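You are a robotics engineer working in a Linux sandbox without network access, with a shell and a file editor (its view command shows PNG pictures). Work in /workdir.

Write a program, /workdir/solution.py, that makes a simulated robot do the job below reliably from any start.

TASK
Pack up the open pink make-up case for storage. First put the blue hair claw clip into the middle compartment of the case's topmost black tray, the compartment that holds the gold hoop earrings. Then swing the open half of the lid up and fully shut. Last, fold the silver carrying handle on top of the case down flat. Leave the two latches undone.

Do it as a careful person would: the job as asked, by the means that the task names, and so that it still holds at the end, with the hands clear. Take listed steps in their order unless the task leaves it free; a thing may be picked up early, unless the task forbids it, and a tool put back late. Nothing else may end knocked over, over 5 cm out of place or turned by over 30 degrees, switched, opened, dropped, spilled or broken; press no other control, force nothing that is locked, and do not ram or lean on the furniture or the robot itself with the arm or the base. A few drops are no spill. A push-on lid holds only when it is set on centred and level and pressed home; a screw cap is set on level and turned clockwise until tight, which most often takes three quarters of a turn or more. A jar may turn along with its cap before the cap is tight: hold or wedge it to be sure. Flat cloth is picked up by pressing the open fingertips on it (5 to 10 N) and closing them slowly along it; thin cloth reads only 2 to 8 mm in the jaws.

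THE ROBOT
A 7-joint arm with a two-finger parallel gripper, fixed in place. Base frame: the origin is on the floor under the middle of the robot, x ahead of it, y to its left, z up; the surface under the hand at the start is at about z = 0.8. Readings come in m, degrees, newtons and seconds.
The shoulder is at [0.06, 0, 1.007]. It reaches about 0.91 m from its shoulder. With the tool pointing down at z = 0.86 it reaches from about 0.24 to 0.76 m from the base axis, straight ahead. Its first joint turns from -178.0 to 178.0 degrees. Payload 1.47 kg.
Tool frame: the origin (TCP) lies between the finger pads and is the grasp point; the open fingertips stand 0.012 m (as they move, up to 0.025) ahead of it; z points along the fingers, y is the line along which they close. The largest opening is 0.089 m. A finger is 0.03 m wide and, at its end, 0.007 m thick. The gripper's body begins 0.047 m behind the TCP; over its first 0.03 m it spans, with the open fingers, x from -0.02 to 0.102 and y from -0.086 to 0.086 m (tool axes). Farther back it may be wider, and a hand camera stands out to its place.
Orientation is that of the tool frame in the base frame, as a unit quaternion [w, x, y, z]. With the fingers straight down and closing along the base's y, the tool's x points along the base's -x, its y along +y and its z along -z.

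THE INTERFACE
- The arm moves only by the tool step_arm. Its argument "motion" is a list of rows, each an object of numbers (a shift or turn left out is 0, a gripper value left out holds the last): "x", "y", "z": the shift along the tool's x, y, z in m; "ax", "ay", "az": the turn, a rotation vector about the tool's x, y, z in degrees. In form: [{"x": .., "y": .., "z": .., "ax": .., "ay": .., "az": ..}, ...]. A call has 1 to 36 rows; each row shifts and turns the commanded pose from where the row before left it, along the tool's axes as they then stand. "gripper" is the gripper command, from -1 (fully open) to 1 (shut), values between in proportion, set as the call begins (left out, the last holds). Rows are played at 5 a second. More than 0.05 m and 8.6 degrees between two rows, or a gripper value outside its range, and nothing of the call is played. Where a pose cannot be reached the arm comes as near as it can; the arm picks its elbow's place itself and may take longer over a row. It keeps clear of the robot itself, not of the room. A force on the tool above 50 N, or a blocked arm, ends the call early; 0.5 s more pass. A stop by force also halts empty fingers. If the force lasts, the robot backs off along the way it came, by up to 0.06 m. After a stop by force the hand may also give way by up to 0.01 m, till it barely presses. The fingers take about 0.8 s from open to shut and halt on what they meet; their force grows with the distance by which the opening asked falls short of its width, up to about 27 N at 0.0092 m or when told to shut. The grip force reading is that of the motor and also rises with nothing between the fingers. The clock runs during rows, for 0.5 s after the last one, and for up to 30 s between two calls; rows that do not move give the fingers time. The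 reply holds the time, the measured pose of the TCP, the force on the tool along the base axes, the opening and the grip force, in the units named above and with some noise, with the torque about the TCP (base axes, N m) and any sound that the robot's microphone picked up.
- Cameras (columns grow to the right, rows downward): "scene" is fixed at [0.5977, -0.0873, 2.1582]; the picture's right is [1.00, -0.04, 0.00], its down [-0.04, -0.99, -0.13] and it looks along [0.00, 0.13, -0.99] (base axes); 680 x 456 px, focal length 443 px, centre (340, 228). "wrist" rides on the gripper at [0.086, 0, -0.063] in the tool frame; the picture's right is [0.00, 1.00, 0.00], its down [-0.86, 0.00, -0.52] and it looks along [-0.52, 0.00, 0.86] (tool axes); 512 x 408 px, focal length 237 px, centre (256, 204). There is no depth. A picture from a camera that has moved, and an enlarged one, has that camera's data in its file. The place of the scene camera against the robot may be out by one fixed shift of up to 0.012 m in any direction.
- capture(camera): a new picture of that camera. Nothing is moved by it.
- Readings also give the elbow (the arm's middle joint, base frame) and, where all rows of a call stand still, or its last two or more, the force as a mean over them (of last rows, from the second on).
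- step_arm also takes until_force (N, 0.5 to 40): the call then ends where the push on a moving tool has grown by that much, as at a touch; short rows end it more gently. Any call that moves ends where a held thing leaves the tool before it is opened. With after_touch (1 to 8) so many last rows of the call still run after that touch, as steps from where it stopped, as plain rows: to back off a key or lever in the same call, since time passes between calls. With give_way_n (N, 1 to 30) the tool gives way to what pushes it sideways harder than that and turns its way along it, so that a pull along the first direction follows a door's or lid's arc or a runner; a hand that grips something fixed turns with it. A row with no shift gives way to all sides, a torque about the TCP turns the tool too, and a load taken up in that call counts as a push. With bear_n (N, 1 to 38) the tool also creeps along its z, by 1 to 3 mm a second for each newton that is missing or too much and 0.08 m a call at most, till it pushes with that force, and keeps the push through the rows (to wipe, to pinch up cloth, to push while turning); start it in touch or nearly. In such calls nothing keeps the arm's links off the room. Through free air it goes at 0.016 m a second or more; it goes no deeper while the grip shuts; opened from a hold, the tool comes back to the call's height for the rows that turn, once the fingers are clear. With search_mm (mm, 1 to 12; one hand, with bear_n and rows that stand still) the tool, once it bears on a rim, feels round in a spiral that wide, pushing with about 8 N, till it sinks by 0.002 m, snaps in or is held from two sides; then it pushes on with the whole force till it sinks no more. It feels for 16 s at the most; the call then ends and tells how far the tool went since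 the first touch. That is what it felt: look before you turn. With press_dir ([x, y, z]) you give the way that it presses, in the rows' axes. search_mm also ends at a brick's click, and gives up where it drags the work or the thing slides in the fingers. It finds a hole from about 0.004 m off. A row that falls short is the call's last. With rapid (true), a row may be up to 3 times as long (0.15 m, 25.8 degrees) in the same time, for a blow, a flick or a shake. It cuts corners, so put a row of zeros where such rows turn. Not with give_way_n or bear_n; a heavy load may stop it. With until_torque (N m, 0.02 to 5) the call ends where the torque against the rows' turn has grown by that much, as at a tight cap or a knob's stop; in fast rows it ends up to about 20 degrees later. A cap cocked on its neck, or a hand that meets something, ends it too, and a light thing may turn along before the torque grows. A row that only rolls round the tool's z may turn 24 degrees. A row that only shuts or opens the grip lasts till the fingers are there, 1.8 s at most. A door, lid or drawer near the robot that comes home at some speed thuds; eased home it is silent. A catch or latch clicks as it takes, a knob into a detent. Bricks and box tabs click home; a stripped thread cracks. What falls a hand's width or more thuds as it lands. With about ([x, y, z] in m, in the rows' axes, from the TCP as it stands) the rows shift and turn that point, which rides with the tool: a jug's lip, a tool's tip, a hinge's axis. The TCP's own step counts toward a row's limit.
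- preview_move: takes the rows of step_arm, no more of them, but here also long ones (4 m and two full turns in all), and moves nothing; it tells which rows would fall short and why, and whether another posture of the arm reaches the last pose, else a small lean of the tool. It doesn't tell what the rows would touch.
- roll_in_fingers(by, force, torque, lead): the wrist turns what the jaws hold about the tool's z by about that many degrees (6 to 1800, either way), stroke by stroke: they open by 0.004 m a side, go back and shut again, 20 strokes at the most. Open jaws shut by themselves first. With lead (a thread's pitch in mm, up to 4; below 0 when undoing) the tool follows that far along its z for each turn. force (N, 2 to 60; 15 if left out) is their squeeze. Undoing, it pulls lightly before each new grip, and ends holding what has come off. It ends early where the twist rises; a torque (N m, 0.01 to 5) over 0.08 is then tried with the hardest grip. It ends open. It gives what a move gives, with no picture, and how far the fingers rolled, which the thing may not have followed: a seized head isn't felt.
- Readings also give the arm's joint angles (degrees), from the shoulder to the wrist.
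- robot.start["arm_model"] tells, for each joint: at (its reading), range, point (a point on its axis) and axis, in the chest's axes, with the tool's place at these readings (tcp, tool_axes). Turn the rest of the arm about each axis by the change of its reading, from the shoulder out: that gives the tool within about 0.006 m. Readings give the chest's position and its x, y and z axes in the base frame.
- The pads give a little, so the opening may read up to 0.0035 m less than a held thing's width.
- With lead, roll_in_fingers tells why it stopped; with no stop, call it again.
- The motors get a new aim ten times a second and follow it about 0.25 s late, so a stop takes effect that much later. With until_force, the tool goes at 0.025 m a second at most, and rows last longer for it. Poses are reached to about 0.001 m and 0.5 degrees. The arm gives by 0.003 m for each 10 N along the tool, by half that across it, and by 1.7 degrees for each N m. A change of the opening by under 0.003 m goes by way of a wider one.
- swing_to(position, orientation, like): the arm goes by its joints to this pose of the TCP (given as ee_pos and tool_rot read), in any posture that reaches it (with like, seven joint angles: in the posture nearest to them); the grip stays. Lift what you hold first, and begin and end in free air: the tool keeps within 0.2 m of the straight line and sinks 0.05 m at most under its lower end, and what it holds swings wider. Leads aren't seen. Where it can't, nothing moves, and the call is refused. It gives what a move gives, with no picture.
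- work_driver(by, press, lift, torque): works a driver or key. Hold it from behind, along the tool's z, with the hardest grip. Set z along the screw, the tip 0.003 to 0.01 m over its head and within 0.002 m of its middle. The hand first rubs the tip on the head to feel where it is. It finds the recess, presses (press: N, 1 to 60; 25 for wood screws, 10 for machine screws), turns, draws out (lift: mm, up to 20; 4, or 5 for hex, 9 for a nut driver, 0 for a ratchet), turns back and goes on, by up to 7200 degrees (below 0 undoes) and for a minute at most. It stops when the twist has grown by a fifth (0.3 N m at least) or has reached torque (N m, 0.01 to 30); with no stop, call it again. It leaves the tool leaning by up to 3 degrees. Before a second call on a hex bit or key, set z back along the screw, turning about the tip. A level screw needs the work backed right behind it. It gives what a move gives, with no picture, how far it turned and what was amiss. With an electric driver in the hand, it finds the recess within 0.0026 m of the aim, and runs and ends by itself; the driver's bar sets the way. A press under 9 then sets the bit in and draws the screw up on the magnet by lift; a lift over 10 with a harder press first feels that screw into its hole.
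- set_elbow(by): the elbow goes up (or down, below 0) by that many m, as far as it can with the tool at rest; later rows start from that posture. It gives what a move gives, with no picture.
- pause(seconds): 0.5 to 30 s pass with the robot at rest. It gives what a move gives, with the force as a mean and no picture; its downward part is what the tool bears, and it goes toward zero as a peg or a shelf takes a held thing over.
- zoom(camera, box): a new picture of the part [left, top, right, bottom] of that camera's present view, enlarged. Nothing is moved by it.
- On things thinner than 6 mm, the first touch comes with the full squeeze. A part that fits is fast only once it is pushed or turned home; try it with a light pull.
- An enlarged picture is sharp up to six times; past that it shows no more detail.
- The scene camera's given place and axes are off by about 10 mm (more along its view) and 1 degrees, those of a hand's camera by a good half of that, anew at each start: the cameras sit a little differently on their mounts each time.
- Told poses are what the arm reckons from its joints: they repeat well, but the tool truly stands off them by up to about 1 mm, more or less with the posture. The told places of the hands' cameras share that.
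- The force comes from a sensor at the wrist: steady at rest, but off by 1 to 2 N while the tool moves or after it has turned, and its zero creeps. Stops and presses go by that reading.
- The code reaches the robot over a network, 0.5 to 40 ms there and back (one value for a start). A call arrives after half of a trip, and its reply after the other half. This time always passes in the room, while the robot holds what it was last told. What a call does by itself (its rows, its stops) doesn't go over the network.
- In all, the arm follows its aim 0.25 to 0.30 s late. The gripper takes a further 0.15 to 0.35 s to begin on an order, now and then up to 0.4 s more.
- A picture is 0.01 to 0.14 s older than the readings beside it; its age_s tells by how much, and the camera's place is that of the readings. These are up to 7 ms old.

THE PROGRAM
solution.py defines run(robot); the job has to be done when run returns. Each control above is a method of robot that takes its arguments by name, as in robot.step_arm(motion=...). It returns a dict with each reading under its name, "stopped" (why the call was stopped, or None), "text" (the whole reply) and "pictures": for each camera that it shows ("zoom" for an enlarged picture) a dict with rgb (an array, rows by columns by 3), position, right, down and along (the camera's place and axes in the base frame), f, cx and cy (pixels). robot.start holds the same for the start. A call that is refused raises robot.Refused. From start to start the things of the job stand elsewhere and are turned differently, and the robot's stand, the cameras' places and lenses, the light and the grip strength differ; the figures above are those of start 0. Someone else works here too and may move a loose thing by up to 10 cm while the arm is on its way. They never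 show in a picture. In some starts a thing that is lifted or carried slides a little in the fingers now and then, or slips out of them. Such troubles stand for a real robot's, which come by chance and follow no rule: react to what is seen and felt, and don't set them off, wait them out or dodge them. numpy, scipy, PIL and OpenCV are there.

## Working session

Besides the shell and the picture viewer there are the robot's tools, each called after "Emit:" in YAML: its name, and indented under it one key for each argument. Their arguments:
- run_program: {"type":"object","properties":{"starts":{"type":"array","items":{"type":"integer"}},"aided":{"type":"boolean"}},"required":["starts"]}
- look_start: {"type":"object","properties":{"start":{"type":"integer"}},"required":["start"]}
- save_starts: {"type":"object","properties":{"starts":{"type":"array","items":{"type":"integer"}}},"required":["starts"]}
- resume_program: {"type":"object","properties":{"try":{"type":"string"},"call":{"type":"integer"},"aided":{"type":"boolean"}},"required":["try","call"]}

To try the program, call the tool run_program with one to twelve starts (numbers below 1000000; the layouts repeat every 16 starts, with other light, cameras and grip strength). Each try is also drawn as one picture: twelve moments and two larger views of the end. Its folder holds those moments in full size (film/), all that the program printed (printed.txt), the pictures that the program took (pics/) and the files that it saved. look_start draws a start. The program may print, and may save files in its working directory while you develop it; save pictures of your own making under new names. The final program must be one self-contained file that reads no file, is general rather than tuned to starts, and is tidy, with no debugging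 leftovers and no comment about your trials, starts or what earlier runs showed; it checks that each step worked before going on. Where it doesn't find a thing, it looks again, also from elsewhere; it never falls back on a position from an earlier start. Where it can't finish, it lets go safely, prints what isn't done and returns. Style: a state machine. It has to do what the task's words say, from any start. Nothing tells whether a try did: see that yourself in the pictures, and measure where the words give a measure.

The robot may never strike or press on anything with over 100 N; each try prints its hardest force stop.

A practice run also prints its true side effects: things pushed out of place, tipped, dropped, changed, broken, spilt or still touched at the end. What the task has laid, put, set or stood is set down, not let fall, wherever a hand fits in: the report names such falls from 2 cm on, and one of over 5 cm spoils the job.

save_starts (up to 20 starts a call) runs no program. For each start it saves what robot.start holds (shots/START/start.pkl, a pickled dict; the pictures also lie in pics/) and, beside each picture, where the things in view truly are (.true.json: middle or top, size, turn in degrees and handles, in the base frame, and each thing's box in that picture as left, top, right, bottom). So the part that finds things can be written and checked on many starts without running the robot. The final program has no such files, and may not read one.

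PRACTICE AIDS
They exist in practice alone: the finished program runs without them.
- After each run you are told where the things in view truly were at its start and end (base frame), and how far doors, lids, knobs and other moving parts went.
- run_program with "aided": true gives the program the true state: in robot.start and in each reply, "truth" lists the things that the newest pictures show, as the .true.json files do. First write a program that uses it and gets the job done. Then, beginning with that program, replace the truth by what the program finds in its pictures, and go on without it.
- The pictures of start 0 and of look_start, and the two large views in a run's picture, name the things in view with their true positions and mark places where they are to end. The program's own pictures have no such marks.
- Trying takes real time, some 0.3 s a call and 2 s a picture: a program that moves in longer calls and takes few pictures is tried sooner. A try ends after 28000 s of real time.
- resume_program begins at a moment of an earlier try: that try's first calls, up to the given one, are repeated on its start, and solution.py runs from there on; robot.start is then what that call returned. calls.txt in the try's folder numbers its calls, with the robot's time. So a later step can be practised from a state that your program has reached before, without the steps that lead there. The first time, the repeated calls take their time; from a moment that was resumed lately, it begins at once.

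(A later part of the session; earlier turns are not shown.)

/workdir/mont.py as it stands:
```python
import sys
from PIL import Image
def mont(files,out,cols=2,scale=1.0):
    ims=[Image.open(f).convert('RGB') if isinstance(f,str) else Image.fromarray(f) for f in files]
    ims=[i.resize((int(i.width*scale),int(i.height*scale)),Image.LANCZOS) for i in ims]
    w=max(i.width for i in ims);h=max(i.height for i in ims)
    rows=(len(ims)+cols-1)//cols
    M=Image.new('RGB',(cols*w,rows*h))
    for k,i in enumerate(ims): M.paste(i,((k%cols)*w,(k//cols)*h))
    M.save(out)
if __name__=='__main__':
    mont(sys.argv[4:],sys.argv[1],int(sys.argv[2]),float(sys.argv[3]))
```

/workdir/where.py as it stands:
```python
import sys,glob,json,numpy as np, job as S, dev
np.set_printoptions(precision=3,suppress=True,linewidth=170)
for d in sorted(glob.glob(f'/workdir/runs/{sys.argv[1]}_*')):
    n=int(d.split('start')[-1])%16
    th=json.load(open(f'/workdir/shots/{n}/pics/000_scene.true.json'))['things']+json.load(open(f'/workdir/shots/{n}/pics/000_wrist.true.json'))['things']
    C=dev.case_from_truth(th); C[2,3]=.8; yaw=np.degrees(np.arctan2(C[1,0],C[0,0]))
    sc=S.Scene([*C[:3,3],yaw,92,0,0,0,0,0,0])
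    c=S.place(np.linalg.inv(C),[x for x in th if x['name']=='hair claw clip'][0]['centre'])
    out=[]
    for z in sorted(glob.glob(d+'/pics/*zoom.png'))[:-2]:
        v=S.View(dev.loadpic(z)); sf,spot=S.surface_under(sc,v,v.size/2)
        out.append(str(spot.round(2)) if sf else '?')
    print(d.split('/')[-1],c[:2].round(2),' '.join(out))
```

View /tmp/m2.png

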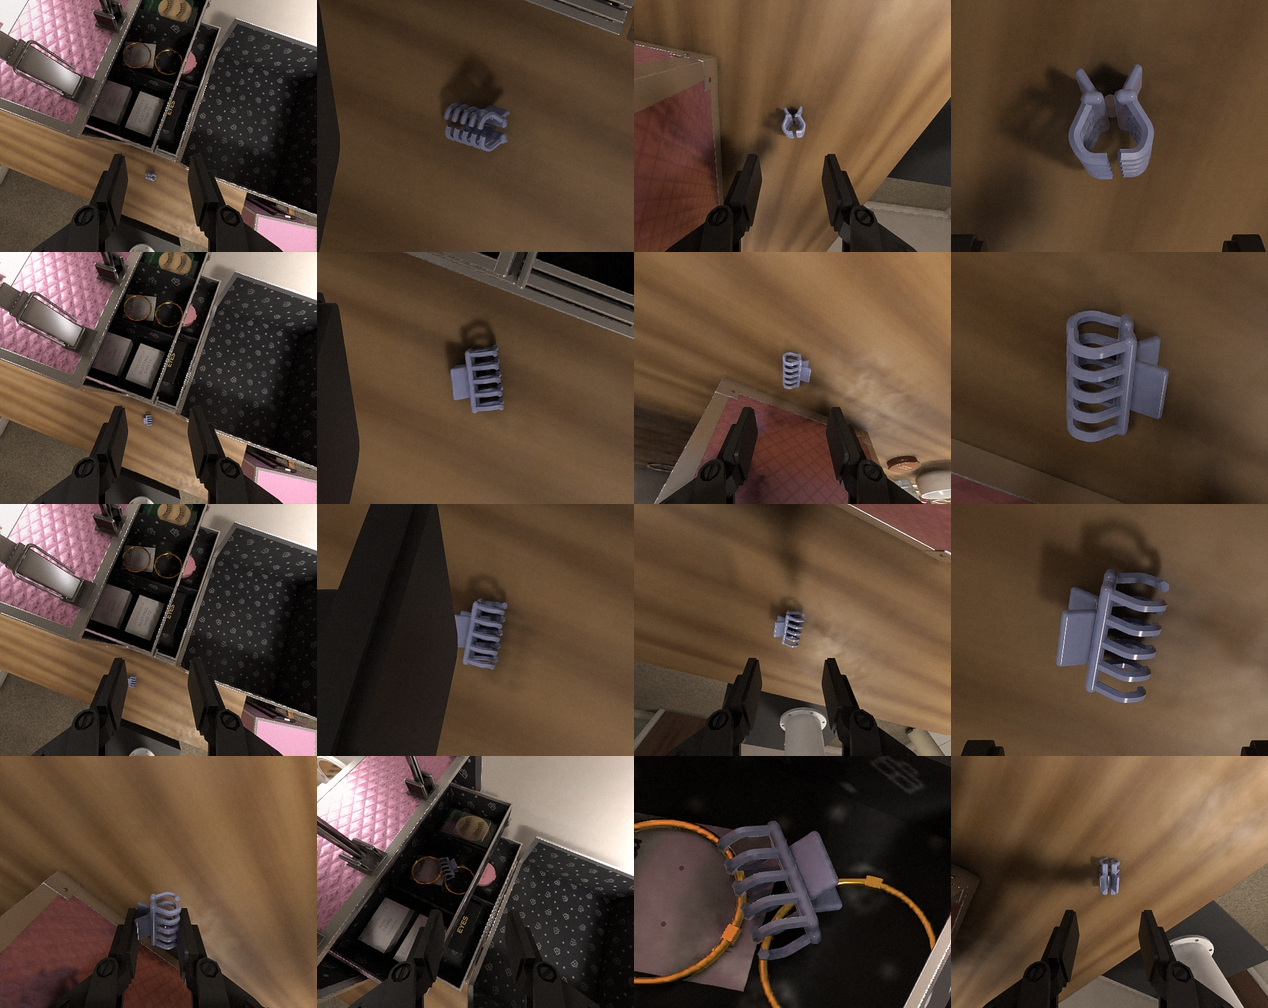

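Emit:
run_program:
  starts: [92,93,94,95,96,97,98,99,100,101,102,103]
  aided: false

```text
start 92: the program ran to its end; ended at 170 s after 75 calls; force stops 0; side effects: none; picture: runs/023_start92/film.png
truly, at the start (base frame, m): hair claw clip middle [0.305, -0.029, 0.816], turned -39.0 degrees; lift-out tray jewellery compartment top [0.631, -0.32, 1.121], turned -45.0 degrees; make-up case plain lid middle [0.404, -0.547, 0.992], turned to 92.0 degrees (shut 0.0, open 92.0); make-up case handle middle [0.646, -0.305, 1.324], turned to 0.0 degrees (shut 0.0, open 88.0); make-up case left latch middle [0.557, -0.195, 1.288], turned to 120.0 degrees (shut 0.0, open 120.0); nail gem box middle [0.571, -0.211, 1.132], turned -44.0 degrees; blotting sheet box middle [0.523, -0.26, 1.132], turned -46.0 degrees; eyeshadow palette lid middle [0.54, -0.317, 1.052], turned to -0.0 degrees (shut 0.0, open 120.0); hair claw jaw middle [0.314, -0.019, 0.814], turned to -0.0 degrees (shut 0.0, open 50.0); eyeshadow palette middle [0.54, -0.317, 1.043], turned -44.0 degrees; hoop earring middle [0.65, -0.295, 1.123], turned -135.0 degrees; lift-out tray middle [0.631, -0.32, 1.144], turned -45.0 degrees; mascara middle [0.52, -0.336, 0.984], turned 131.0 degrees; earring card middle [0.651, -0.3, 1.121], turned -31.0 degrees
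truly, at the end (base frame, m): make-up case plain lid middle [0.561, -0.39, 1.139], turned to -0.0 degrees (shut 0.0, open 92.0); make-up case handle middle [0.686, -0.265, 1.27], turned to 88.0 degrees (shut 0.0, open 88.0); make-up case left latch middle [0.557, -0.195, 1.288], turned to 120.0 degrees (shut 0.0, open 120.0); lift-out tray middle [0.631, -0.32, 1.144], turned -45.0 degrees; make-up case handle lid middle [0.7, -0.25, 1.14], turned to -0.0 degrees (shut 0.0, open 92.0)
truly, parts that move: make-up case plain lid turns from 0 (shut) to 92 (open) degrees: 92 at the start, -0 to 92 on the way, -0 at the end; make-up case handle turns from 0 (shut) to 88 (open) degrees: 0 at the start, 0 to 88 on the way, 88 at the end; make-up case left latch turns from 0 (shut) to 120 (open) degrees: 120 at the start, 120 to 120 on the way, 120 at the end; eyeshadow palette lid turns from 0 (shut) to 120 (open) degrees: -0 at the start, -0 to -0 on the way, -0 at the end; hair claw jaw turns from 0 (shut) to 50 (open) degrees: -0 at the start, -0 to -0 on the way, -0 at the end; make-up case handle lid turns from 0 (shut) to 92 (open) degrees: -0 at the start, -0 to -0 on the way, -0 at the end; make-up case upper plain-side tray slides from 0 (shut) to 115 (open) mm: 0 at the start, 0 to 0 on the way, 0 at the end; make-up case upper handle-side tray slides from 0 (shut) to 115 (open) mm: 0 at the start, 0 to 0 on the way, 0 at the end
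The case is packed.

start 93: the program ran to its end; ended at 181 s after 93 calls; force stops 0; side effects: none; picture: runs/023_start93/film.png
truly, at the start (base frame, m): hair claw clip middle [0.325, 0.06, 0.816], turned 37.0 degrees; lift-out tray jewellery compartment top [0.672, 0.27, 1.121], turned 0.0 degrees; make-up case plain lid middle [0.672, -0.051, 0.992], turned to 92.0 degrees (shut 0.0, open 92.0); make-up case handle middle [0.672, 0.291, 1.324], turned to 0.0 degrees (shut 0.0, open 88.0); blotting sheet box middle [0.553, 0.236, 1.132], turned -1.0 degrees; make-up case left latch middle [0.532, 0.306, 1.288], turned to 120.0 degrees (shut 0.0, open 120.0); nail gem box middle [0.553, 0.304, 1.132], turned 1.0 degrees; eyeshadow palette lid middle [0.606, 0.208, 1.052], turned to -0.0 degrees (shut 0.0, open 120.0); eyeshadow palette middle [0.606, 0.208, 1.043], turned 1.0 degrees; hoop earring middle [0.677, 0.233, 1.123], turned 10.0 degrees; lift-out tray middle [0.672, 0.27, 1.144], turned 0.0 degrees; make-up case upper plain-side tray middle [0.672, 0.207, 1.045], slid to 0.0 (shut 0.0, open 0.115); hoop earring middle [0.668, 0.301, 1.123], turned -90.0 degrees; earring card middle [0.672, 0.298, 1.121], turned 14.0 degrees; make-up case lower plain-side tray middle [0.672, 0.207, 0.981], slid to 0.0 (shut 0.0, open 0.115); make-up case handle lid middle [0.672, 0.368, 1.14], turned to -0.0 degrees (shut 0.0, open 92.0)
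truly, at the end (base frame, m): make-up case plain lid middle [0.672, 0.171, 1.139], turned to -0.0 degrees (shut 0.0, open 92.0); make-up case handle middle [0.672, 0.347, 1.27], turned to 88.0 degrees (shut 0.0, open 88.0); make-up case left latch middle [0.532, 0.306, 1.288], turned to 120.0 degrees (shut 0.0, open 120.0); lift-out tray middle [0.672, 0.27, 1.144], turned 0.0 degrees; make-up case handle lid middle [0.672, 0.368, 1.14], turned to -0.0 degrees (shut 0.0, open 92.0)
truly, parts that move: make-up case plain lid turns from 0 (shut) to 92 (open) degrees: 92 at the start, -0 to 92 on the way, -0 at the end; make-up case handle turns from 0 (shut) to 88 (open) degrees: 0 at the start, 0 to 88 on the way, 88 at the end; make-up case left latch turns from 0 (shut) to 120 (open) degrees: 120 at the start, 120 to 120 on the way, 120 at the end; eyeshadow palette lid turns from 0 (shut) to 120 (open) degrees: -0 at the start, -0 to -0 on the way, -0 at the end; make-up case upper plain-side tray slides from 0 (shut) to 115 (open) mm: 0 at the start, 0 to 0 on the way, 0 at the end; make-up case lower plain-side tray slides from 0 (shut) to 115 (open) mm: 0 at the start, 0 to 0 on the way, 0 at the end; make-up case handle lid turns from 0 (shut) to 92 (open) degrees: -0 at the start, -0 to -0 on the way, -0 at the end; make-up case upper handle-side tray slides from 0 (shut) to 115 (open) mm: 0 at the start, 0 to 0 on the way, 0 at the end
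stow_clip: stopped in row 26: the held thing left the tool; the commanded pose is now the measured one
The case is packed.

start 94: the program ran to its end; ended at 152 s after 74 calls; force stops 0; side effects: none; picture: runs/023_start94/film.png
truly, at the start (base frame, m): hair claw clip middle [0.315, 0.056, 0.816], turned -15.0 degrees; lift-out tray jewellery compartment top [0.622, 0.17, 1.121], turned 0.0 degrees; make-up case plain lid middle [0.622, -0.151, 0.992], turned to 92.0 degrees (shut 0.0, open 92.0); make-up case handle middle [0.622, 0.191, 1.324], turned to 0.0 degrees (shut 0.0, open 88.0); blotting sheet box middle [0.503, 0.136, 1.132], turned -1.0 degrees; make-up case left latch middle [0.482, 0.206, 1.288], turned to 120.0 degrees (shut 0.0, open 120.0); nail gem box middle [0.503, 0.204, 1.132], turned 1.0 degrees; eyeshadow palette lid middle [0.556, 0.108, 1.052], turned to -0.0 degrees (shut 0.0, open 120.0); eyeshadow palette middle [0.556, 0.108, 1.043], turned 1.0 degrees; hoop earring middle [0.627, 0.133, 1.123], turned 10.0 degrees; lift-out tray middle [0.622, 0.17, 1.144], turned 0.0 degrees; hoop earring middle [0.618, 0.201, 1.123], turned -90.0 degrees; earring card middle [0.622, 0.198, 1.121], turned 14.0 degrees; make-up case upper plain-side tray middle [0.622, 0.107, 1.045], slid to 0.0 (shut 0.0, open 0.115); make-up case handle lid middle [0.622, 0.268, 1.14], turned to -0.0 degrees (shut 0.0, open 92.0); blusher compact lid middle [0.688, 0.108, 1.052], turned to -0.0 degrees (shut 0.0, open 120.0)
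truly, at the end (base frame, m): make-up case plain lid middle [0.622, 0.071, 1.139], turned to -0.0 degrees (shut 0.0, open 92.0); make-up case handle middle [0.622, 0.247, 1.27], turned to 88.0 degrees (shut 0.0, open 88.0); make-up case left latch middle [0.482, 0.206, 1.288], turned to 120.0 degrees (shut 0.0, open 120.0); lift-out tray middle [0.622, 0.17, 1.144], turned 0.0 degrees; make-up case handle lid middle [0.622, 0.268, 1.14], turned to -0.0 degrees (shut 0.0, open 92.0)
truly, parts that move: make-up case plain lid turns from 0 (shut) to 92 (open) degrees: 92 at the start, -0 to 92 on the way, -0 at the end; make-up case handle turns from 0 (shut) to 88 (open) degrees: 0 at the start, 0 to 88 on the way, 88 at the end; make-up case left latch turns from 0 (shut) to 120 (open) degrees: 120 at the start, 120 to 120 on the way, 120 at the end; eyeshadow palette lid turns from 0 (shut) to 120 (open) degrees: -0 at the start, -0 to -0 on the way, -0 at the end; make-up case upper plain-side tray slides from 0 (shut) to 115 (open) mm: 0 at the start, 0 to 0 on the way, 0 at the end; make-up case handle lid turns from 0 (shut) to 92 (open) degrees: -0 at the start, -0 to -0 on the way, -0 at the end; blusher compact lid turns from 0 (shut) to 120 (open) degrees: -0 at the start, -0 to -0 on the way, -0 at the end; make-up case upper handle-side tray slides from 0 (shut) to 115 (open) mm: 0 at the start, 0 to 0 on the way, 0 at the end
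The case is packed.

start 95: the program ran to its end; ended at 147 s after 74 calls; force stops 0; side effects: none; picture: runs/023_start95/film.png
truly, at the start (base frame, m): hair claw clip middle [0.322, 0.229, 0.816], turned 114.0 degrees; lift-out tray jewellery compartment top [0.672, 0.17, 1.121], turned 0.0 degrees; make-up case plain lid middle [0.672, -0.151, 0.992], turned to 92.0 degrees (shut 0.0, open 92.0); make-up case handle middle [0.672, 0.191, 1.324], turned to 0.0 degrees (shut 0.0, open 88.0); blotting sheet box middle [0.553, 0.136, 1.132], turned -1.0 degrees; make-up case left latch middle [0.532, 0.206, 1.288], turned to 120.0 degrees (shut 0.0, open 120.0); eyeshadow palette lid middle [0.606, 0.108, 1.052], turned to -0.0 degrees (shut 0.0, open 120.0); eyeshadow palette middle [0.606, 0.108, 1.043], turned 1.0 degrees; hoop earring middle [0.677, 0.133, 1.123], turned 10.0 degrees; lift-out tray middle [0.672, 0.17, 1.144], turned 0.0 degrees; earring card middle [0.672, 0.198, 1.121], turned 14.0 degrees; make-up case upper plain-side tray middle [0.672, 0.107, 1.045], slid to 0.0 (shut 0.0, open 0.115); make-up case handle lid middle [0.672, 0.268, 1.14], turned to -0.0 degrees (shut 0.0, open 92.0); make-up case upper handle-side tray middle [0.672, 0.232, 1.045], slid to 0.0 (shut 0.0, open 0.115); make-up case lower plain-side tray middle [0.672, 0.107, 0.981], slid to 0.0 (shut 0.0, open 0.115); blusher compact lid middle [0.738, 0.108, 1.052], turned to -0.0 degrees (shut 0.0, open 120.0)
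truly, at the end (base frame, m): make-up case plain lid middle [0.672, 0.071, 1.139], turned to -0.0 degrees (shut 0.0, open 92.0); make-up case handle middle [0.672, 0.247, 1.27], turned to 88.0 degrees (shut 0.0, open 88.0); make-up case left latch middle [0.532, 0.206, 1.288], turned to 120.0 degrees (shut 0.0, open 120.0); lift-out tray middle [0.672, 0.17, 1.144], turned 0.0 degrees; make-up case handle lid middle [0.672, 0.268, 1.14], turned to -0.0 degrees (shut 0.0, open 92.0)
truly, parts that move: make-up case plain lid turns from 0 (shut) to 92 (open) degrees: 92 at the start, -0 to 92 on the way, -0 at the end; make-up case handle turns from 0 (shut) to 88 (open) degrees: 0 at the start, 0 to 88 on the way, 88 at the end; make-up case left latch turns from 0 (shut) to 120 (open) degrees: 120 at the start, 120 to 120 on the way, 120 at the end; eyeshadow palette lid turns from 0 (shut) to 120 (open) degrees: -0 at the start, -0 to -0 on the way, -0 at the end; make-up case upper plain-side tray slides from 0 (shut) to 115 (open) mm: 0 at the start, 0 to 0 on the way, 0 at the end; make-up case handle lid turns from 0 (shut) to 92 (open) degrees: -0 at the start, -0 to -0 on the way, -0 at the end; make-up case upper handle-side tray slides from 0 (shut) to 115 (open) mm: 0 at the start, 0 to 0 on the way, 0 at the end; make-up case lower plain-side tray slides from 0 (shut) to 115 (open) mm: 0 at the start, 0 to 0 on the way, 0 at the end
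The case is packed.

start 96: the program ran to its end; ended at 182 s after 93 calls; force stops 0; side effects: none; picture: runs/023_start96/film.png
truly, at the start (base frame, m): hair claw clip middle [0.459, 0.215, 0.816], turned -31.0 degrees; lift-out tray jewellery compartment top [0.722, 0.17, 1.121], turned 0.0 degrees; make-up case plain lid middle [0.722, -0.151, 0.992], turned to 92.0 degrees (shut 0.0, open 92.0); make-up case handle middle [0.722, 0.191, 1.324], turned to 0.0 degrees (shut 0.0, open 88.0); blotting sheet box middle [0.603, 0.136, 1.132], turned -1.0 degrees; make-up case left latch middle [0.582, 0.206, 1.288], turned to 120.0 degrees (shut 0.0, open 120.0); nail gem box middle [0.603, 0.204, 1.132], turned 1.0 degrees; eyeshadow palette lid middle [0.656, 0.108, 1.052], turned to -0.0 degrees (shut 0.0, open 120.0); eyeshadow palette middle [0.656, 0.108, 1.043], turned 1.0 degrees; hoop earring middle [0.727, 0.133, 1.123], turned 10.0 degrees; lift-out tray middle [0.722, 0.17, 1.144], turned 0.0 degrees; hoop earring middle [0.718, 0.201, 1.123], turned -90.0 degrees; earring card middle [0.722, 0.198, 1.121], turned 14.0 degrees; make-up case upper plain-side tray middle [0.722, 0.107, 1.045], slid to 0.0 (shut 0.0, open 0.115); make-up case handle lid middle [0.722, 0.268, 1.14], turned to -0.0 degrees (shut 0.0, open 92.0); make-up case upper handle-side tray middle [0.722, 0.232, 1.045], slid to 0.0 (shut 0.0, open 0.115)
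truly, at the end (base frame, m): make-up case plain lid middle [0.722, 0.071, 1.139], turned to -0.0 degrees (shut 0.0, open 92.0); make-up case handle middle [0.722, 0.247, 1.27], turned to 88.0 degrees (shut 0.0, open 88.0); make-up case left latch middle [0.582, 0.206, 1.288], turned to 120.0 degrees (shut 0.0, open 120.0); lift-out tray middle [0.722, 0.17, 1.144], turned 0.0 degrees; make-up case handle lid middle [0.722, 0.268, 1.14], turned to -0.0 degrees (shut 0.0, open 92.0)
truly, parts that move: make-up case plain lid turns from 0 (shut) to 92 (open) degrees: 92 at the start, -0 to 92 on the way, -0 at the end; make-up case handle turns from 0 (shut) to 88 (open) degrees: 0 at the start, 0 to 88 on the way, 88 at the end; make-up case left latch turns from 0 (shut) to 120 (open) degrees: 120 at the start, 120 to 120 on the way, 120 at the end; eyeshadow palette lid turns from 0 (shut) to 120 (open) degrees: -0 at the start, -0 to -0 on the way, -0 at the end; make-up case upper plain-side tray slides from 0 (shut) to 115 (open) mm: 0 at the start, 0 to 0 on the way, 0 at the end; make-up case handle lid turns from 0 (shut) to 92 (open) degrees: -0 at the start, -0 to -0 on the way, -0 at the end; make-up case upper handle-side tray slides from 0 (shut) to 115 (open) mm: 0 at the start, 0 to 0 on the way, 0 at the end; hair claw jaw turns from 0 (shut) to 50 (open) degrees: -0 at the start, -0 to -0 on the way, -0 at the end
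stow_clip: stopped in row 20: the held thing left the tool; the commanded pose is now the measured one
The case is packed.

start 97: the program ran to its end; ended at 144 s after 74 calls; force stops 0; side effects: none; picture: runs/023_start97/film.png
truly, at the start (base frame, m): hair claw clip middle [0.366, -0.072, 0.816], turned 128.0 degrees; lift-out tray jewellery compartment top [0.672, 0.17, 1.121], turned 0.0 degrees; make-up case plain lid middle [0.672, -0.151, 0.992], turned to 92.0 degrees (shut 0.0, open 92.0); make-up case handle middle [0.672, 0.191, 1.324], turned to 0.0 degrees (shut 0.0, open 88.0); blotting sheet box middle [0.553, 0.136, 1.132], turned -1.0 degrees; make-up case left latch middle [0.532, 0.206, 1.288], turned to 120.0 degrees (shut 0.0, open 120.0); nail gem box middle [0.553, 0.204, 1.132], turned 1.0 degrees; eyeshadow palette lid middle [0.606, 0.108, 1.052], turned to -0.0 degrees (shut 0.0, open 120.0); eyeshadow palette middle [0.606, 0.108, 1.043], turned 1.0 degrees; hoop earring middle [0.677, 0.133, 1.123], turned 10.0 degrees; lift-out tray middle [0.672, 0.17, 1.144], turned 0.0 degrees; hoop earring middle [0.668, 0.201, 1.123], turned -90.0 degrees; earring card middle [0.672, 0.198, 1.121], turned 14.0 degrees; make-up case upper plain-side tray middle [0.672, 0.107, 1.045], slid to 0.0 (shut 0.0, open 0.115); make-up case handle lid middle [0.672, 0.268, 1.14], turned to -0.0 degrees (shut 0.0, open 92.0); hair claw jaw middle [0.356, -0.08, 0.814], turned to -0.0 degrees (shut 0.0, open 50.0)
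truly, at the end (base frame, m): make-up case plain lid middle [0.672, 0.071, 1.139], turned to -0.0 degrees (shut 0.0, open 92.0); make-up case handle middle [0.672, 0.247, 1.27], turned to 88.0 degrees (shut 0.0, open 88.0); make-up case left latch middle [0.532, 0.206, 1.288], turned to 120.0 degrees (shut 0.0, open 120.0); lift-out tray middle [0.672, 0.17, 1.144], turned 0.0 degrees; make-up case handle lid middle [0.672, 0.268, 1.14], turned to -0.0 degrees (shut 0.0, open 92.0)
truly, parts that move: make-up case plain lid turns from 0 (shut) to 92 (open) degrees: 92 at the start, -0 to 92 on the way, -0 at the end; make-up case handle turns from 0 (shut) to 88 (open) degrees: 0 at the start, 0 to 88 on the way, 88 at the end; make-up case left latch turns from 0 (shut) to 120 (open) degrees: 120 at the start, 120 to 120 on the way, 120 at the end; eyeshadow palette lid turns from 0 (shut) to 120 (open) degrees: -0 at the start, -0 to -0 on the way, -0 at the end; make-up case upper plain-side tray slides from 0 (shut) to 115 (open) mm: 0 at the start, 0 to 0 on the way, 0 at the end; make-up case handle lid turns from 0 (shut) to 92 (open) degrees: -0 at the start, -0 to -0 on the way, -0 at the end; hair claw jaw turns from 0 (shut) to 50 (open) degrees: -0 at the start, -0 to -0 on the way, -0 at the end; make-up case upper handle-side tray slides from 0 (shut) to 115 (open) mm: 0 at the start, 0 to 0 on the way, 0 at the end
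The case is packed.

start 98: the program ran to its end; ended at 157 s after 74 calls; force stops 0; side effects: none; picture: runs/023_start98/film.png
truly, at the start (base frame, m): hair claw clip middle [0.435, 0.097, 0.816], turned -124.0 degrees; lift-out tray jewellery compartment top [0.631, -0.32, 1.121], turned -45.0 degrees; make-up case plain lid middle [0.404, -0.547, 0.992], turned to 92.0 degrees (shut 0.0, open 92.0); make-up case handle middle [0.646, -0.305, 1.324], turned to 0.0 degrees (shut 0.0, open 88.0); make-up case left latch middle [0.557, -0.195, 1.288], turned to 120.0 degrees (shut 0.0, open 120.0); blotting sheet box middle [0.523, -0.26, 1.132], turned -46.0 degrees; eyeshadow palette lid middle [0.54, -0.317, 1.052], turned to -0.0 degrees (shut 0.0, open 120.0); eyeshadow palette middle [0.54, -0.317, 1.043], turned -44.0 degrees; hair claw jaw middle [0.445, 0.09, 0.814], turned to -0.0 degrees (shut 0.0, open 50.0); lift-out tray middle [0.631, -0.32, 1.144], turned -45.0 degrees
truly, at the end (base frame, m): make-up case plain lid middle [0.561, -0.39, 1.139], turned to -0.0 degrees (shut 0.0, open 92.0); make-up case handle middle [0.686, -0.265, 1.27], turned to 88.0 degrees (shut 0.0, open 88.0); make-up case left latch middle [0.557, -0.195, 1.288], turned to 120.0 degrees (shut 0.0, open 120.0); lift-out tray middle [0.631, -0.32, 1.144], turned -45.0 degrees; make-up case handle lid middle [0.7, -0.25, 1.14], turned to -0.0 degrees (shut 0.0, open 92.0)
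truly, parts that move: make-up case plain lid turns from 0 (shut) to 92 (open) degrees: 92 at the start, -0 to 92 on the way, -0 at the end; make-up case handle turns from 0 (shut) to 88 (open) degrees: 0 at the start, 0 to 88 on the way, 88 at the end; make-up case left latch turns from 0 (shut) to 120 (open) degrees: 120 at the start, 120 to 120 on the way, 120 at the end; eyeshadow palette lid turns from 0 (shut) to 120 (open) degrees: -0 at the start, -0 to -0 on the way, -0 at the end; hair claw jaw turns from 0 (shut) to 50 (open) degrees: -0 at the start, -0 to -0 on the way, -0 at the end; make-up case handle lid turns from 0 (shut) to 92 (open) degrees: -0 at the start, -0 to -0 on the way, -0 at the end; make-up case upper plain-side tray slides from 0 (shut) to 115 (open) mm: 0 at the start, 0 to 0 on the way, 0 at the end; make-up case upper handle-side tray slides from 0 (shut) to 115 (open) mm: 0 at the start, 0 to 0 on the way, 0 at the end
The case is packed.

start 99: the program ran to its end; ended at 192 s after 94 calls; force stops 0; side effects: none; picture: runs/023_start99/film.png
truly, at the start (base frame, m): hair claw clip middle [0.373, 0.45, 0.816], turned 140.0 degrees; lift-out tray jewellery compartment top [0.672, 0.22, 1.121], turned 0.0 degrees; make-up case plain lid middle [0.672, -0.101, 0.992], turned to 92.0 degrees (shut 0.0, open 92.0); make-up case handle middle [0.672, 0.241, 1.324], turned to 0.0 degrees (shut 0.0, open 88.0); blotting sheet box middle [0.553, 0.186, 1.132], turned -1.0 degrees; make-up case left latch middle [0.532, 0.256, 1.288], turned to 120.0 degrees (shut 0.0, open 120.0); nail gem box middle [0.553, 0.254, 1.132], turned 1.0 degrees; eyeshadow palette lid middle [0.606, 0.158, 1.052], turned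 to -0.0 degrees (shut 0.0, open 120.0); eyeshadow palette middle [0.606, 0.158, 1.043], turned 1.0 degrees; hoop earring middle [0.677, 0.183, 1.123], turned 10.0 degrees; lift-out tray middle [0.672, 0.22, 1.144], turned 0.0 degrees; hoop earring middle [0.668, 0.251, 1.123], turned -90.0 degrees; make-up case upper plain-side tray middle [0.672, 0.157, 1.045], slid to 0.0 (shut 0.0, open 0.115); earring card middle [0.672, 0.248, 1.121], turned 14.0 degrees; make-up case handle lid middle [0.672, 0.318, 1.14], turned to -0.0 degrees (shut 0.0, open 92.0); make-up case lower plain-side tray middle [0.672, 0.157, 0.981], slid to 0.0 (shut 0.0, open 0.115)
truly, at the end (base frame, m): make-up case plain lid middle [0.672, 0.121, 1.139], turned to -0.0 degrees (shut 0.0, open 92.0); make-up case handle middle [0.672, 0.297, 1.27], turned to 88.0 degrees (shut 0.0, open 88.0); make-up case left latch middle [0.532, 0.256, 1.288], turned to 120.0 degrees (shut 0.0, open 120.0); lift-out tray middle [0.672, 0.22, 1.144], turned 0.0 degrees; make-up case handle lid middle [0.672, 0.318, 1.14], turned to -0.0 degrees (shut 0.0, open 92.0)
truly, parts that move: make-up case plain lid turns from 0 (shut) to 92 (open) degrees: 92 at the start, -0 to 92 on the way, -0 at the end; make-up case handle turns from 0 (shut) to 88 (open) degrees: 0 at the start, 0 to 88 on the way, 88 at the end; make-up case left latch turns from 0 (shut) to 120 (open) degrees: 120 at the start, 120 to 120 on the way, 120 at the end; eyeshadow palette lid turns from 0 (shut) to 120 (open) degrees: -0 at the start, -0 to -0 on the way, -0 at the end; make-up case upper plain-side tray slides from 0 (shut) to 115 (open) mm: 0 at the start, 0 to 0 on the way, 0 at the end; make-up case handle lid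 turns from 0 (shut) to 92 (open) degrees: -0 at the start, -0 to -0 on the way, -0 at the end; make-up case lower plain-side tray slides from 0 (shut) to 115 (open) mm: 0 at the start, 0 to 0 on the way, 0 at the end; make-up case upper handle-side tray slides from 0 (shut) to 115 (open) mm: 0 at the start, 0 to 0 on the way, 0 at the end
stow_clip: stopped in row 15: the held thing left the tool; the commanded pose is now the measured one
The case is packed.

start 100: the program ran to its end; ended at 149 s after 74 calls; force stops 0; side effects: none; picture: runs/023_start100/film.png
truly, at the start (base frame, m): hair claw clip middle [0.385, -0.135, 0.816], turned -129.0 degrees; lift-out tray jewellery compartment top [0.525, -0.426, 1.121], turned -45.0 degrees; make-up case plain lid middle [0.298, -0.653, 0.992], turned to 92.0 degrees (shut 0.0, open 92.0); make-up case handle middle [0.54, -0.411, 1.324], turned to 0.0 degrees (shut 0.0, open 88.0); make-up case left latch middle [0.451, -0.301, 1.288], turned to 120.0 degrees (shut 0.0, open 120.0)
truly, at the end (base frame, m): make-up case plain lid middle [0.455, -0.496, 1.139], turned to -0.0 degrees (shut 0.0, open 92.0); make-up case handle middle [0.579, -0.371, 1.27], turned to 88.0 degrees (shut 0.0, open 88.0); make-up case left latch middle [0.451, -0.301, 1.288], turned to 120.0 degrees (shut 0.0, open 120.0); lift-out tray middle [0.525, -0.426, 1.144], turned -45.0 degrees; make-up case handle lid middle [0.594, -0.356, 1.14], turned to -0.0 degrees (shut 0.0, open 92.0)
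truly, parts that move: make-up case plain lid turns from 0 (shut) to 92 (open) degrees: 92 at the start, -0 to 92 on the way, -0 at the end; make-up case handle turns from 0 (shut) to 88 (open) degrees: 0 at the start, 0 to 88 on the way, 88 at the end; make-up case left latch turns from 0 (shut) to 120 (open) degrees: 120 at the start, 120 to 120 on the way, 120 at the end; eyeshadow palette lid turns from 0 (shut) to 120 (open) degrees: -0 at the start, -0 to -0 on the way, -0 at the end; make-up case handle lid turns from 0 (shut) to 92 (open) degrees: -0 at the start, -0 to -0 on the way, -0 at the end; make-up case upper plain-side tray slides from 0 (shut) to 115 (open) mm: 0 at the start, 0 to 0 on the way, 0 at the end; make-up case upper handle-side tray slides from 0 (shut) to 115 (open) mm: 0 at the start, 0 to 0 on the way, 0 at the end; hair claw jaw turns from 0 (shut) to 50 (open) degrees: -0 at the start, -0 to -0 on the way, -0 at the end
The case is packed.

start 101: the program ran to its end; ended at 152 s after 74 calls; force stops 0; side effects: none; picture: runs/023_start101/film.png
truly, at the start (base frame, m): hair claw clip middle [0.3, 0.024, 0.816], turned 149.0 degrees; lift-out tray jewellery compartment top [0.672, 0.17, 1.121], turned 0.0 degrees; make-up case plain lid middle [0.672, -0.151, 0.992], turned to 92.0 degrees (shut 0.0, open 92.0); make-up case handle middle [0.672, 0.191, 1.324], turned to 0.0 degrees (shut 0.0, open 88.0); blotting sheet box middle [0.553, 0.136, 1.132], turned -1.0 degrees; make-up case left latch middle [0.532, 0.206, 1.288], turned to 120.0 degrees (shut 0.0, open 120.0); nail gem box middle [0.553, 0.204, 1.132], turned 1.0 degrees; eyeshadow palette lid middle [0.606, 0.108, 1.052], turned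 to -0.0 degrees (shut 0.0, open 120.0); eyeshadow palette middle [0.606, 0.108, 1.043], turned 1.0 degrees; hoop earring middle [0.677, 0.133, 1.123], turned 10.0 degrees; lift-out tray middle [0.672, 0.17, 1.144], turned 0.0 degrees; earring card middle [0.672, 0.198, 1.121], turned 14.0 degrees; make-up case upper plain-side tray middle [0.672, 0.107, 1.045], slid to 0.0 (shut 0.0, open 0.115); make-up case handle lid middle [0.672, 0.268, 1.14], turned to -0.0 degrees (shut 0.0, open 92.0); make-up case lower plain-side tray middle [0.672, 0.107, 0.981], slid to 0.0 (shut 0.0, open 0.115); make-up case upper handle-side tray middle [0.672, 0.232, 1.045], slid to 0.0 (shut 0.0, open 0.115)
truly, at the end (base frame, m): make-up case plain lid middle [0.672, 0.071, 1.139], turned to -0.0 degrees (shut 0.0, open 92.0); make-up case handle middle [0.672, 0.247, 1.27], turned to 88.0 degrees (shut 0.0, open 88.0); make-up case left latch middle [0.532, 0.206, 1.288], turned to 120.0 degrees (shut 0.0, open 120.0); lift-out tray middle [0.672, 0.17, 1.144], turned 0.0 degrees; make-up case handle lid middle [0.672, 0.268, 1.14], turned to -0.0 degrees (shut 0.0, open 92.0)
truly, parts that move: make-up case plain lid turns from 0 (shut) to 92 (open) degrees: 92 at the start, -0 to 92 on the way, -0 at the end; make-up case handle turns from 0 (shut) to 88 (open) degrees: 0 at the start, 0 to 88 on the way, 88 at the end; make-up case left latch turns from 0 (shut) to 120 (open) degrees: 120 at the start, 120 to 120 on the way, 120 at the end; eyeshadow palette lid turns from 0 (shut) to 120 (open) degrees: -0 at the start, -0 to -0 on the way, -0 at the end; make-up case upper plain-side tray slides from 0 (shut) to 115 (open) mm: 0 at the start, 0 to 0 on the way, 0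 at the end; make-up case handle lid turns from 0 (shut) to 92 (open) degrees: -0 at the start, -0 to -0 on the way, -0 at the end; make-up case lower plain-side tray slides from 0 (shut) to 115 (open) mm: 0 at the start, 0 to 0 on the way, 0 at the end; make-up case upper handle-side tray slides from 0 (shut) to 115 (open) mm: 0 at the start, 0 to 0 on the way, 0 at the end
The case is packed.

start 102: the program ran to its end; ended at 143 s after 74 calls; force stops 0; side effects: none; picture: runs/023_start102/film.png
truly, at the start (base frame, m): hair claw clip middle [0.39, 0.197, 0.816], turned -42.0 degrees; lift-out tray jewellery compartment top [0.722, 0.12, 1.121], turned 0.0 degrees; make-up case plain lid middle [0.722, -0.201, 0.992], turned to 92.0 degrees (shut 0.0, open 92.0); make-up case handle middle [0.722, 0.141, 1.324], turned to 0.0 degrees (shut 0.0, open 88.0); make-up case left latch middle [0.582, 0.156, 1.288], turned to 120.0 degrees (shut 0.0, open 120.0); blotting sheet box middle [0.603, 0.086, 1.132], turned -1.0 degrees; nail gem box middle [0.603, 0.154, 1.132], turned 1.0 degrees; eyeshadow palette lid middle [0.656, 0.058, 1.052], turned to -0.0 degrees (shut 0.0, open 120.0); eyeshadow palette middle [0.656, 0.058, 1.043], turned 1.0 degrees; lift-out tray middle [0.722, 0.12, 1.144], turned 0.0 degrees; hoop earring middle [0.727, 0.083, 1.123], turned 10.0 degrees; hoop earring middle [0.718, 0.151, 1.123], turned -90.0 degrees; earring card middle [0.722, 0.148, 1.121], turned 14.0 degrees; make-up case upper plain-side tray middle [0.722, 0.057, 1.045], slid to 0.0 (shut 0.0, open 0.115); make-up case handle lid middle [0.722, 0.218, 1.14], turned to -0.0 degrees (shut 0.0, open 92.0)
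truly, at the end (base frame, m): make-up case plain lid middle [0.722, 0.021, 1.139], turned to -0.0 degrees (shut 0.0, open 92.0); make-up case handle middle [0.722, 0.197, 1.27], turned to 88.0 degrees (shut 0.0, open 88.0); make-up case left latch middle [0.582, 0.156, 1.288], turned to 120.0 degrees (shut 0.0, open 120.0); lift-out tray middle [0.722, 0.12, 1.144], turned 0.0 degrees; make-up case handle lid middle [0.722, 0.218, 1.14], turned to -0.0 degrees (shut 0.0, open 92.0)
truly, parts that move: make-up case plain lid turns from 0 (shut) to 92 (open) degrees: 92 at the start, -0 to 92 on the way, -0 at the end; make-up case handle turns from 0 (shut) to 88 (open) degrees: 0 at the start, 0 to 88 on the way, 88 at the end; make-up case left latch turns from 0 (shut) to 120 (open) degrees: 120 at the start, 120 to 120 on the way, 120 at the end; eyeshadow palette lid turns from 0 (shut) to 120 (open) degrees: -0 at the start, -0 to -0 on the way, -0 at the end; make-up case upper plain-side tray slides from 0 (shut) to 115 (open) mm: 0 at the start, 0 to 0 on the way, 0 at the end; make-up case handle lid turns from 0 (shut) to 92 (open) degrees: -0 at the start, -0 to -0 on the way, -0 at the end; make-up case upper handle-side tray slides from 0 (shut) to 115 (open) mm: 0 at the start, 0 to 0 on the way, 0 at the end; hair claw jaw turns from 0 (shut) to 50 (open) degrees: -0 at the start, -0 to -0 on the way, -0 at the end
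The case is packed.

start 103: the program ran to its end; ended at 146 s after 74 calls; force stops 0; side effects: none; picture: runs/023_start103/film.png
truly, at the start (base frame, m): hair claw clip middle [0.202, -0.269, 0.816], turned -167.0 degrees; lift-out tray jewellery compartment top [0.525, -0.426, 1.121], turned -45.0 degrees; make-up case plain lid middle [0.298, -0.653, 0.992], turned to 92.0 degrees (shut 0.0, open 92.0); make-up case handle middle [0.54, -0.411, 1.324], turned to 0.0 degrees (shut 0.0, open 88.0); make-up case left latch middle [0.451, -0.301, 1.288], turned to 120.0 degrees (shut 0.0, open 120.0); blotting sheet box middle [0.416, -0.366, 1.132], turned -46.0 degrees
truly, at the end (base frame, m): make-up case plain lid middle [0.455, -0.496, 1.139], turned to -0.0 degrees (shut 0.0, open 92.0); make-up case handle middle [0.579, -0.371, 1.27], turned to 88.0 degrees (shut 0.0, open 88.0); make-up case left latch middle [0.451, -0.301, 1.288], turned to 120.0 degrees (shut 0.0, open 120.0); lift-out tray middle [0.525, -0.426, 1.144], turned -45.0 degrees; make-up case handle lid middle [0.594, -0.356, 1.14], turned to -0.0 degrees (shut 0.0, open 92.0)
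truly, parts that move: make-up case plain lid turns from 0 (shut) to 92 (open) degrees: 92 at the start, -0 to 92 on the way, -0 at the end; make-up case handle turns from 0 (shut) to 88 (open) degrees: 0 at the start, 0 to 88 on the way, 88 at the end; make-up case left latch turns from 0 (shut) to 120 (open) degrees: 120 at the start, 120 to 120 on the way, 120 at the end; eyeshadow palette lid turns from 0 (shut) to 120 (open) degrees: -0 at the start, -0 to -0 on the way, -0 at the end; make-up case handle lid turns from 0 (shut) to 92 (open) degrees: -0 at the start, -0 to -0 on the way, -0 at the end; make-up case upper plain-side tray slides from 0 (shut) to 115 (open) mm: 0 at the start, 0 to 0 on the way, 0 at the end; make-up case upper handle-side tray slides from 0 (shut) to 115 (open) mm: 0 at the start, 0 to 0 on the way, 0 at the end; hair claw jaw turns from 0 (shut) to 50 (open) degrees: -0 at the start, -0 to -0 on the way, -0 at the end
The case is packed.
```

```bash
cd /workdir && for d in runs/023_*; do ls $d/pics/*zoom.png | tail -3 | head -1; done > /tmp/l.txt; python3 mont.py /tmp/m.png 4 0.6 $(cat /tmp/l.txt); python3 where.py 023; for n in 93 96 99; do ls runs/023_start$n/pics/*zoom.png | tr '\n' ' '; echo; done; md5sum solution.py runs/022_start80/solution.py runs/023_start103/solution.py; grep -nE "open\(|import (os|sys|json|pickle)|truth|imwrite|\.save\(" solution.py
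```

```text
023_start100 [-0.3   0.11] [-0.3   0.11  0.02] [-0.3   0.11  0.02] [ 0.   -0.01  0.34]
023_start101 [-0.37 -0.15] [-0.37 -0.15  0.02] [-0.37 -0.16  0.02] [ 0.02 -0.    0.34]
023_start102 [-0.33  0.08] [-0.31  0.08  0.02] [-0.32  0.08  0.02] [ 0.03 -0.    0.34]
023_start103 [-0.34 -0.12] [-0.33 -0.12  0.02] [-0.34 -0.13  0.02] [ 0.03 -0.    0.34]
023_start92 [-0.44 -0.02] [-0.45 -0.02  0.02] [-0.43 -0.02  0.02] [ 0.01 -0.01  0.34]
023_start93 [-0.35 -0.21] [-0.34 -0.21  0.02] [-0.34 -0.2   0.02] [-0.33 -0.08  0.02] [-0.34 -0.08  0.02] [ 0.02 -0.01  0.34]
023_start94 [-0.31 -0.11] [-0.3  -0.11  0.02] [-0.3  -0.11  0.02] [ 0.02 -0.    0.34]
023_start95 [-0.35  0.06] [-0.36  0.06  0.02] [-0.36  0.06  0.02] [ 0.02 -0.    0.34]
023_start96 [-0.26  0.04] [-0.26  0.05  0.02] [-0.26  0.05  0.02] [-0.3  -0.08  0.02] [-0.3  -0.08  0.02] [ 0.01 -0.    0.34]
023_start97 [-0.31 -0.24] [-0.31 -0.25  0.02] [-0.31 -0.24  0.02] [ 0.   -0.01  0.34]
023_start98 [-0.43  0.16] [-0.43  0.16  0.02] [-0.43  0.16  0.02] [ 0.02 -0.    0.34]
023_start99 [-0.3   0.23] [-0.31  0.22  0.02] [-0.31  0.22  0.02] [-0.3  -0.06  0.02] [-0.29 -0.05  0.02] [ 0.02 -0.01  0.34]
runs/023_start93/pics/022_zoom.png runs/023_start93/pics/029_zoom.png runs/023_start93/pics/046_zoom.png runs/023_start93/pics/053_zoom.png runs/023_start93/pics/077_zoom.png runs/023_start93/pics/099_zoom.png runs/023_start93/pics/113_zoom.png 
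runs/023_start96/pics/022_zoom.png runs/023_start96/pics/029_zoom.png runs/023_start96/pics/046_zoom.png runs/023_start96/pics/053_zoom.png runs/023_start96/pics/077_zoom.png runs/023_start96/pics/099_zoom.png runs/023_start96/pics/113_zoom.png 
runs/023_start99/pics/022_zoom.png runs/023_start99/pics/029_zoom.png runs/023_start99/pics/046_zoom.png runs/023_start99/pics/053_zoom.png runs/023_start99/pics/079_zoom.png runs/023_start99/pics/101_zoom.png runs/023_start99/pics/115_zoom.png 
f797024ce99a2136bc07a25996ea601e  solution.py
f797024ce99a2136bc07a25996ea601e  runs/022_start80/solution.py
f797024ce99a2136bc07a25996ea601e  runs/023_start103/solution.py
```

View /tmp/m.png

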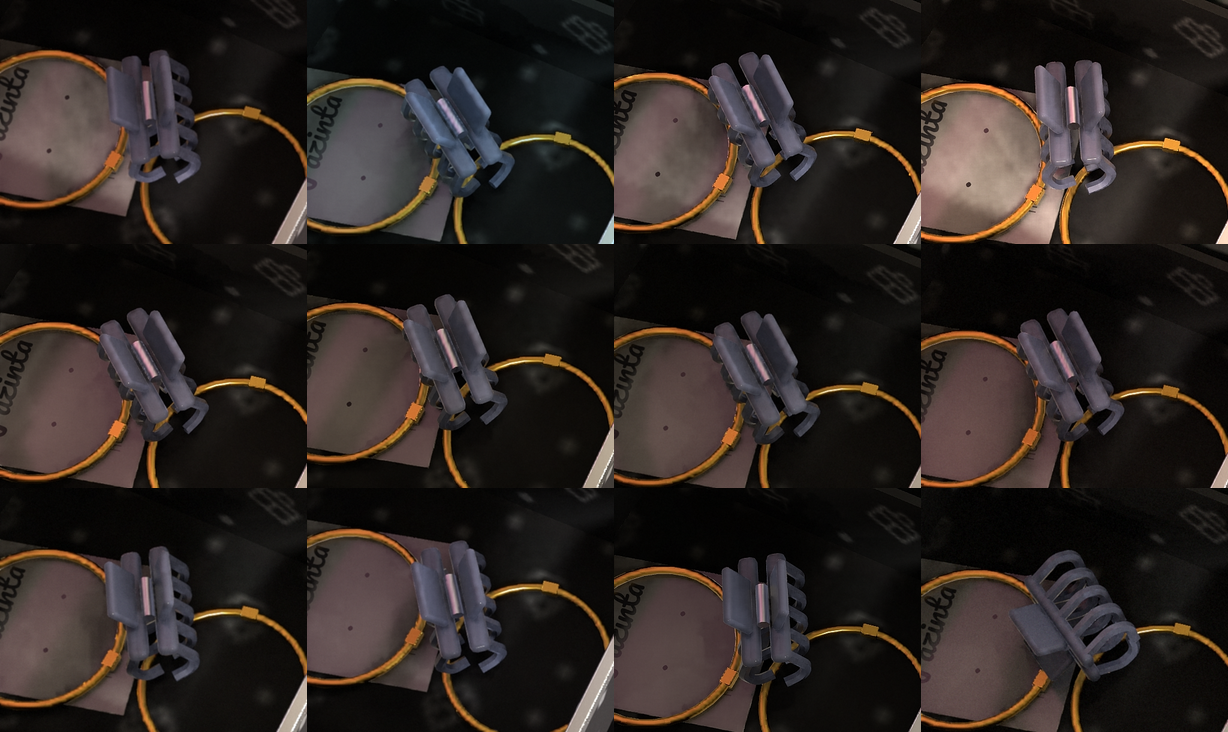

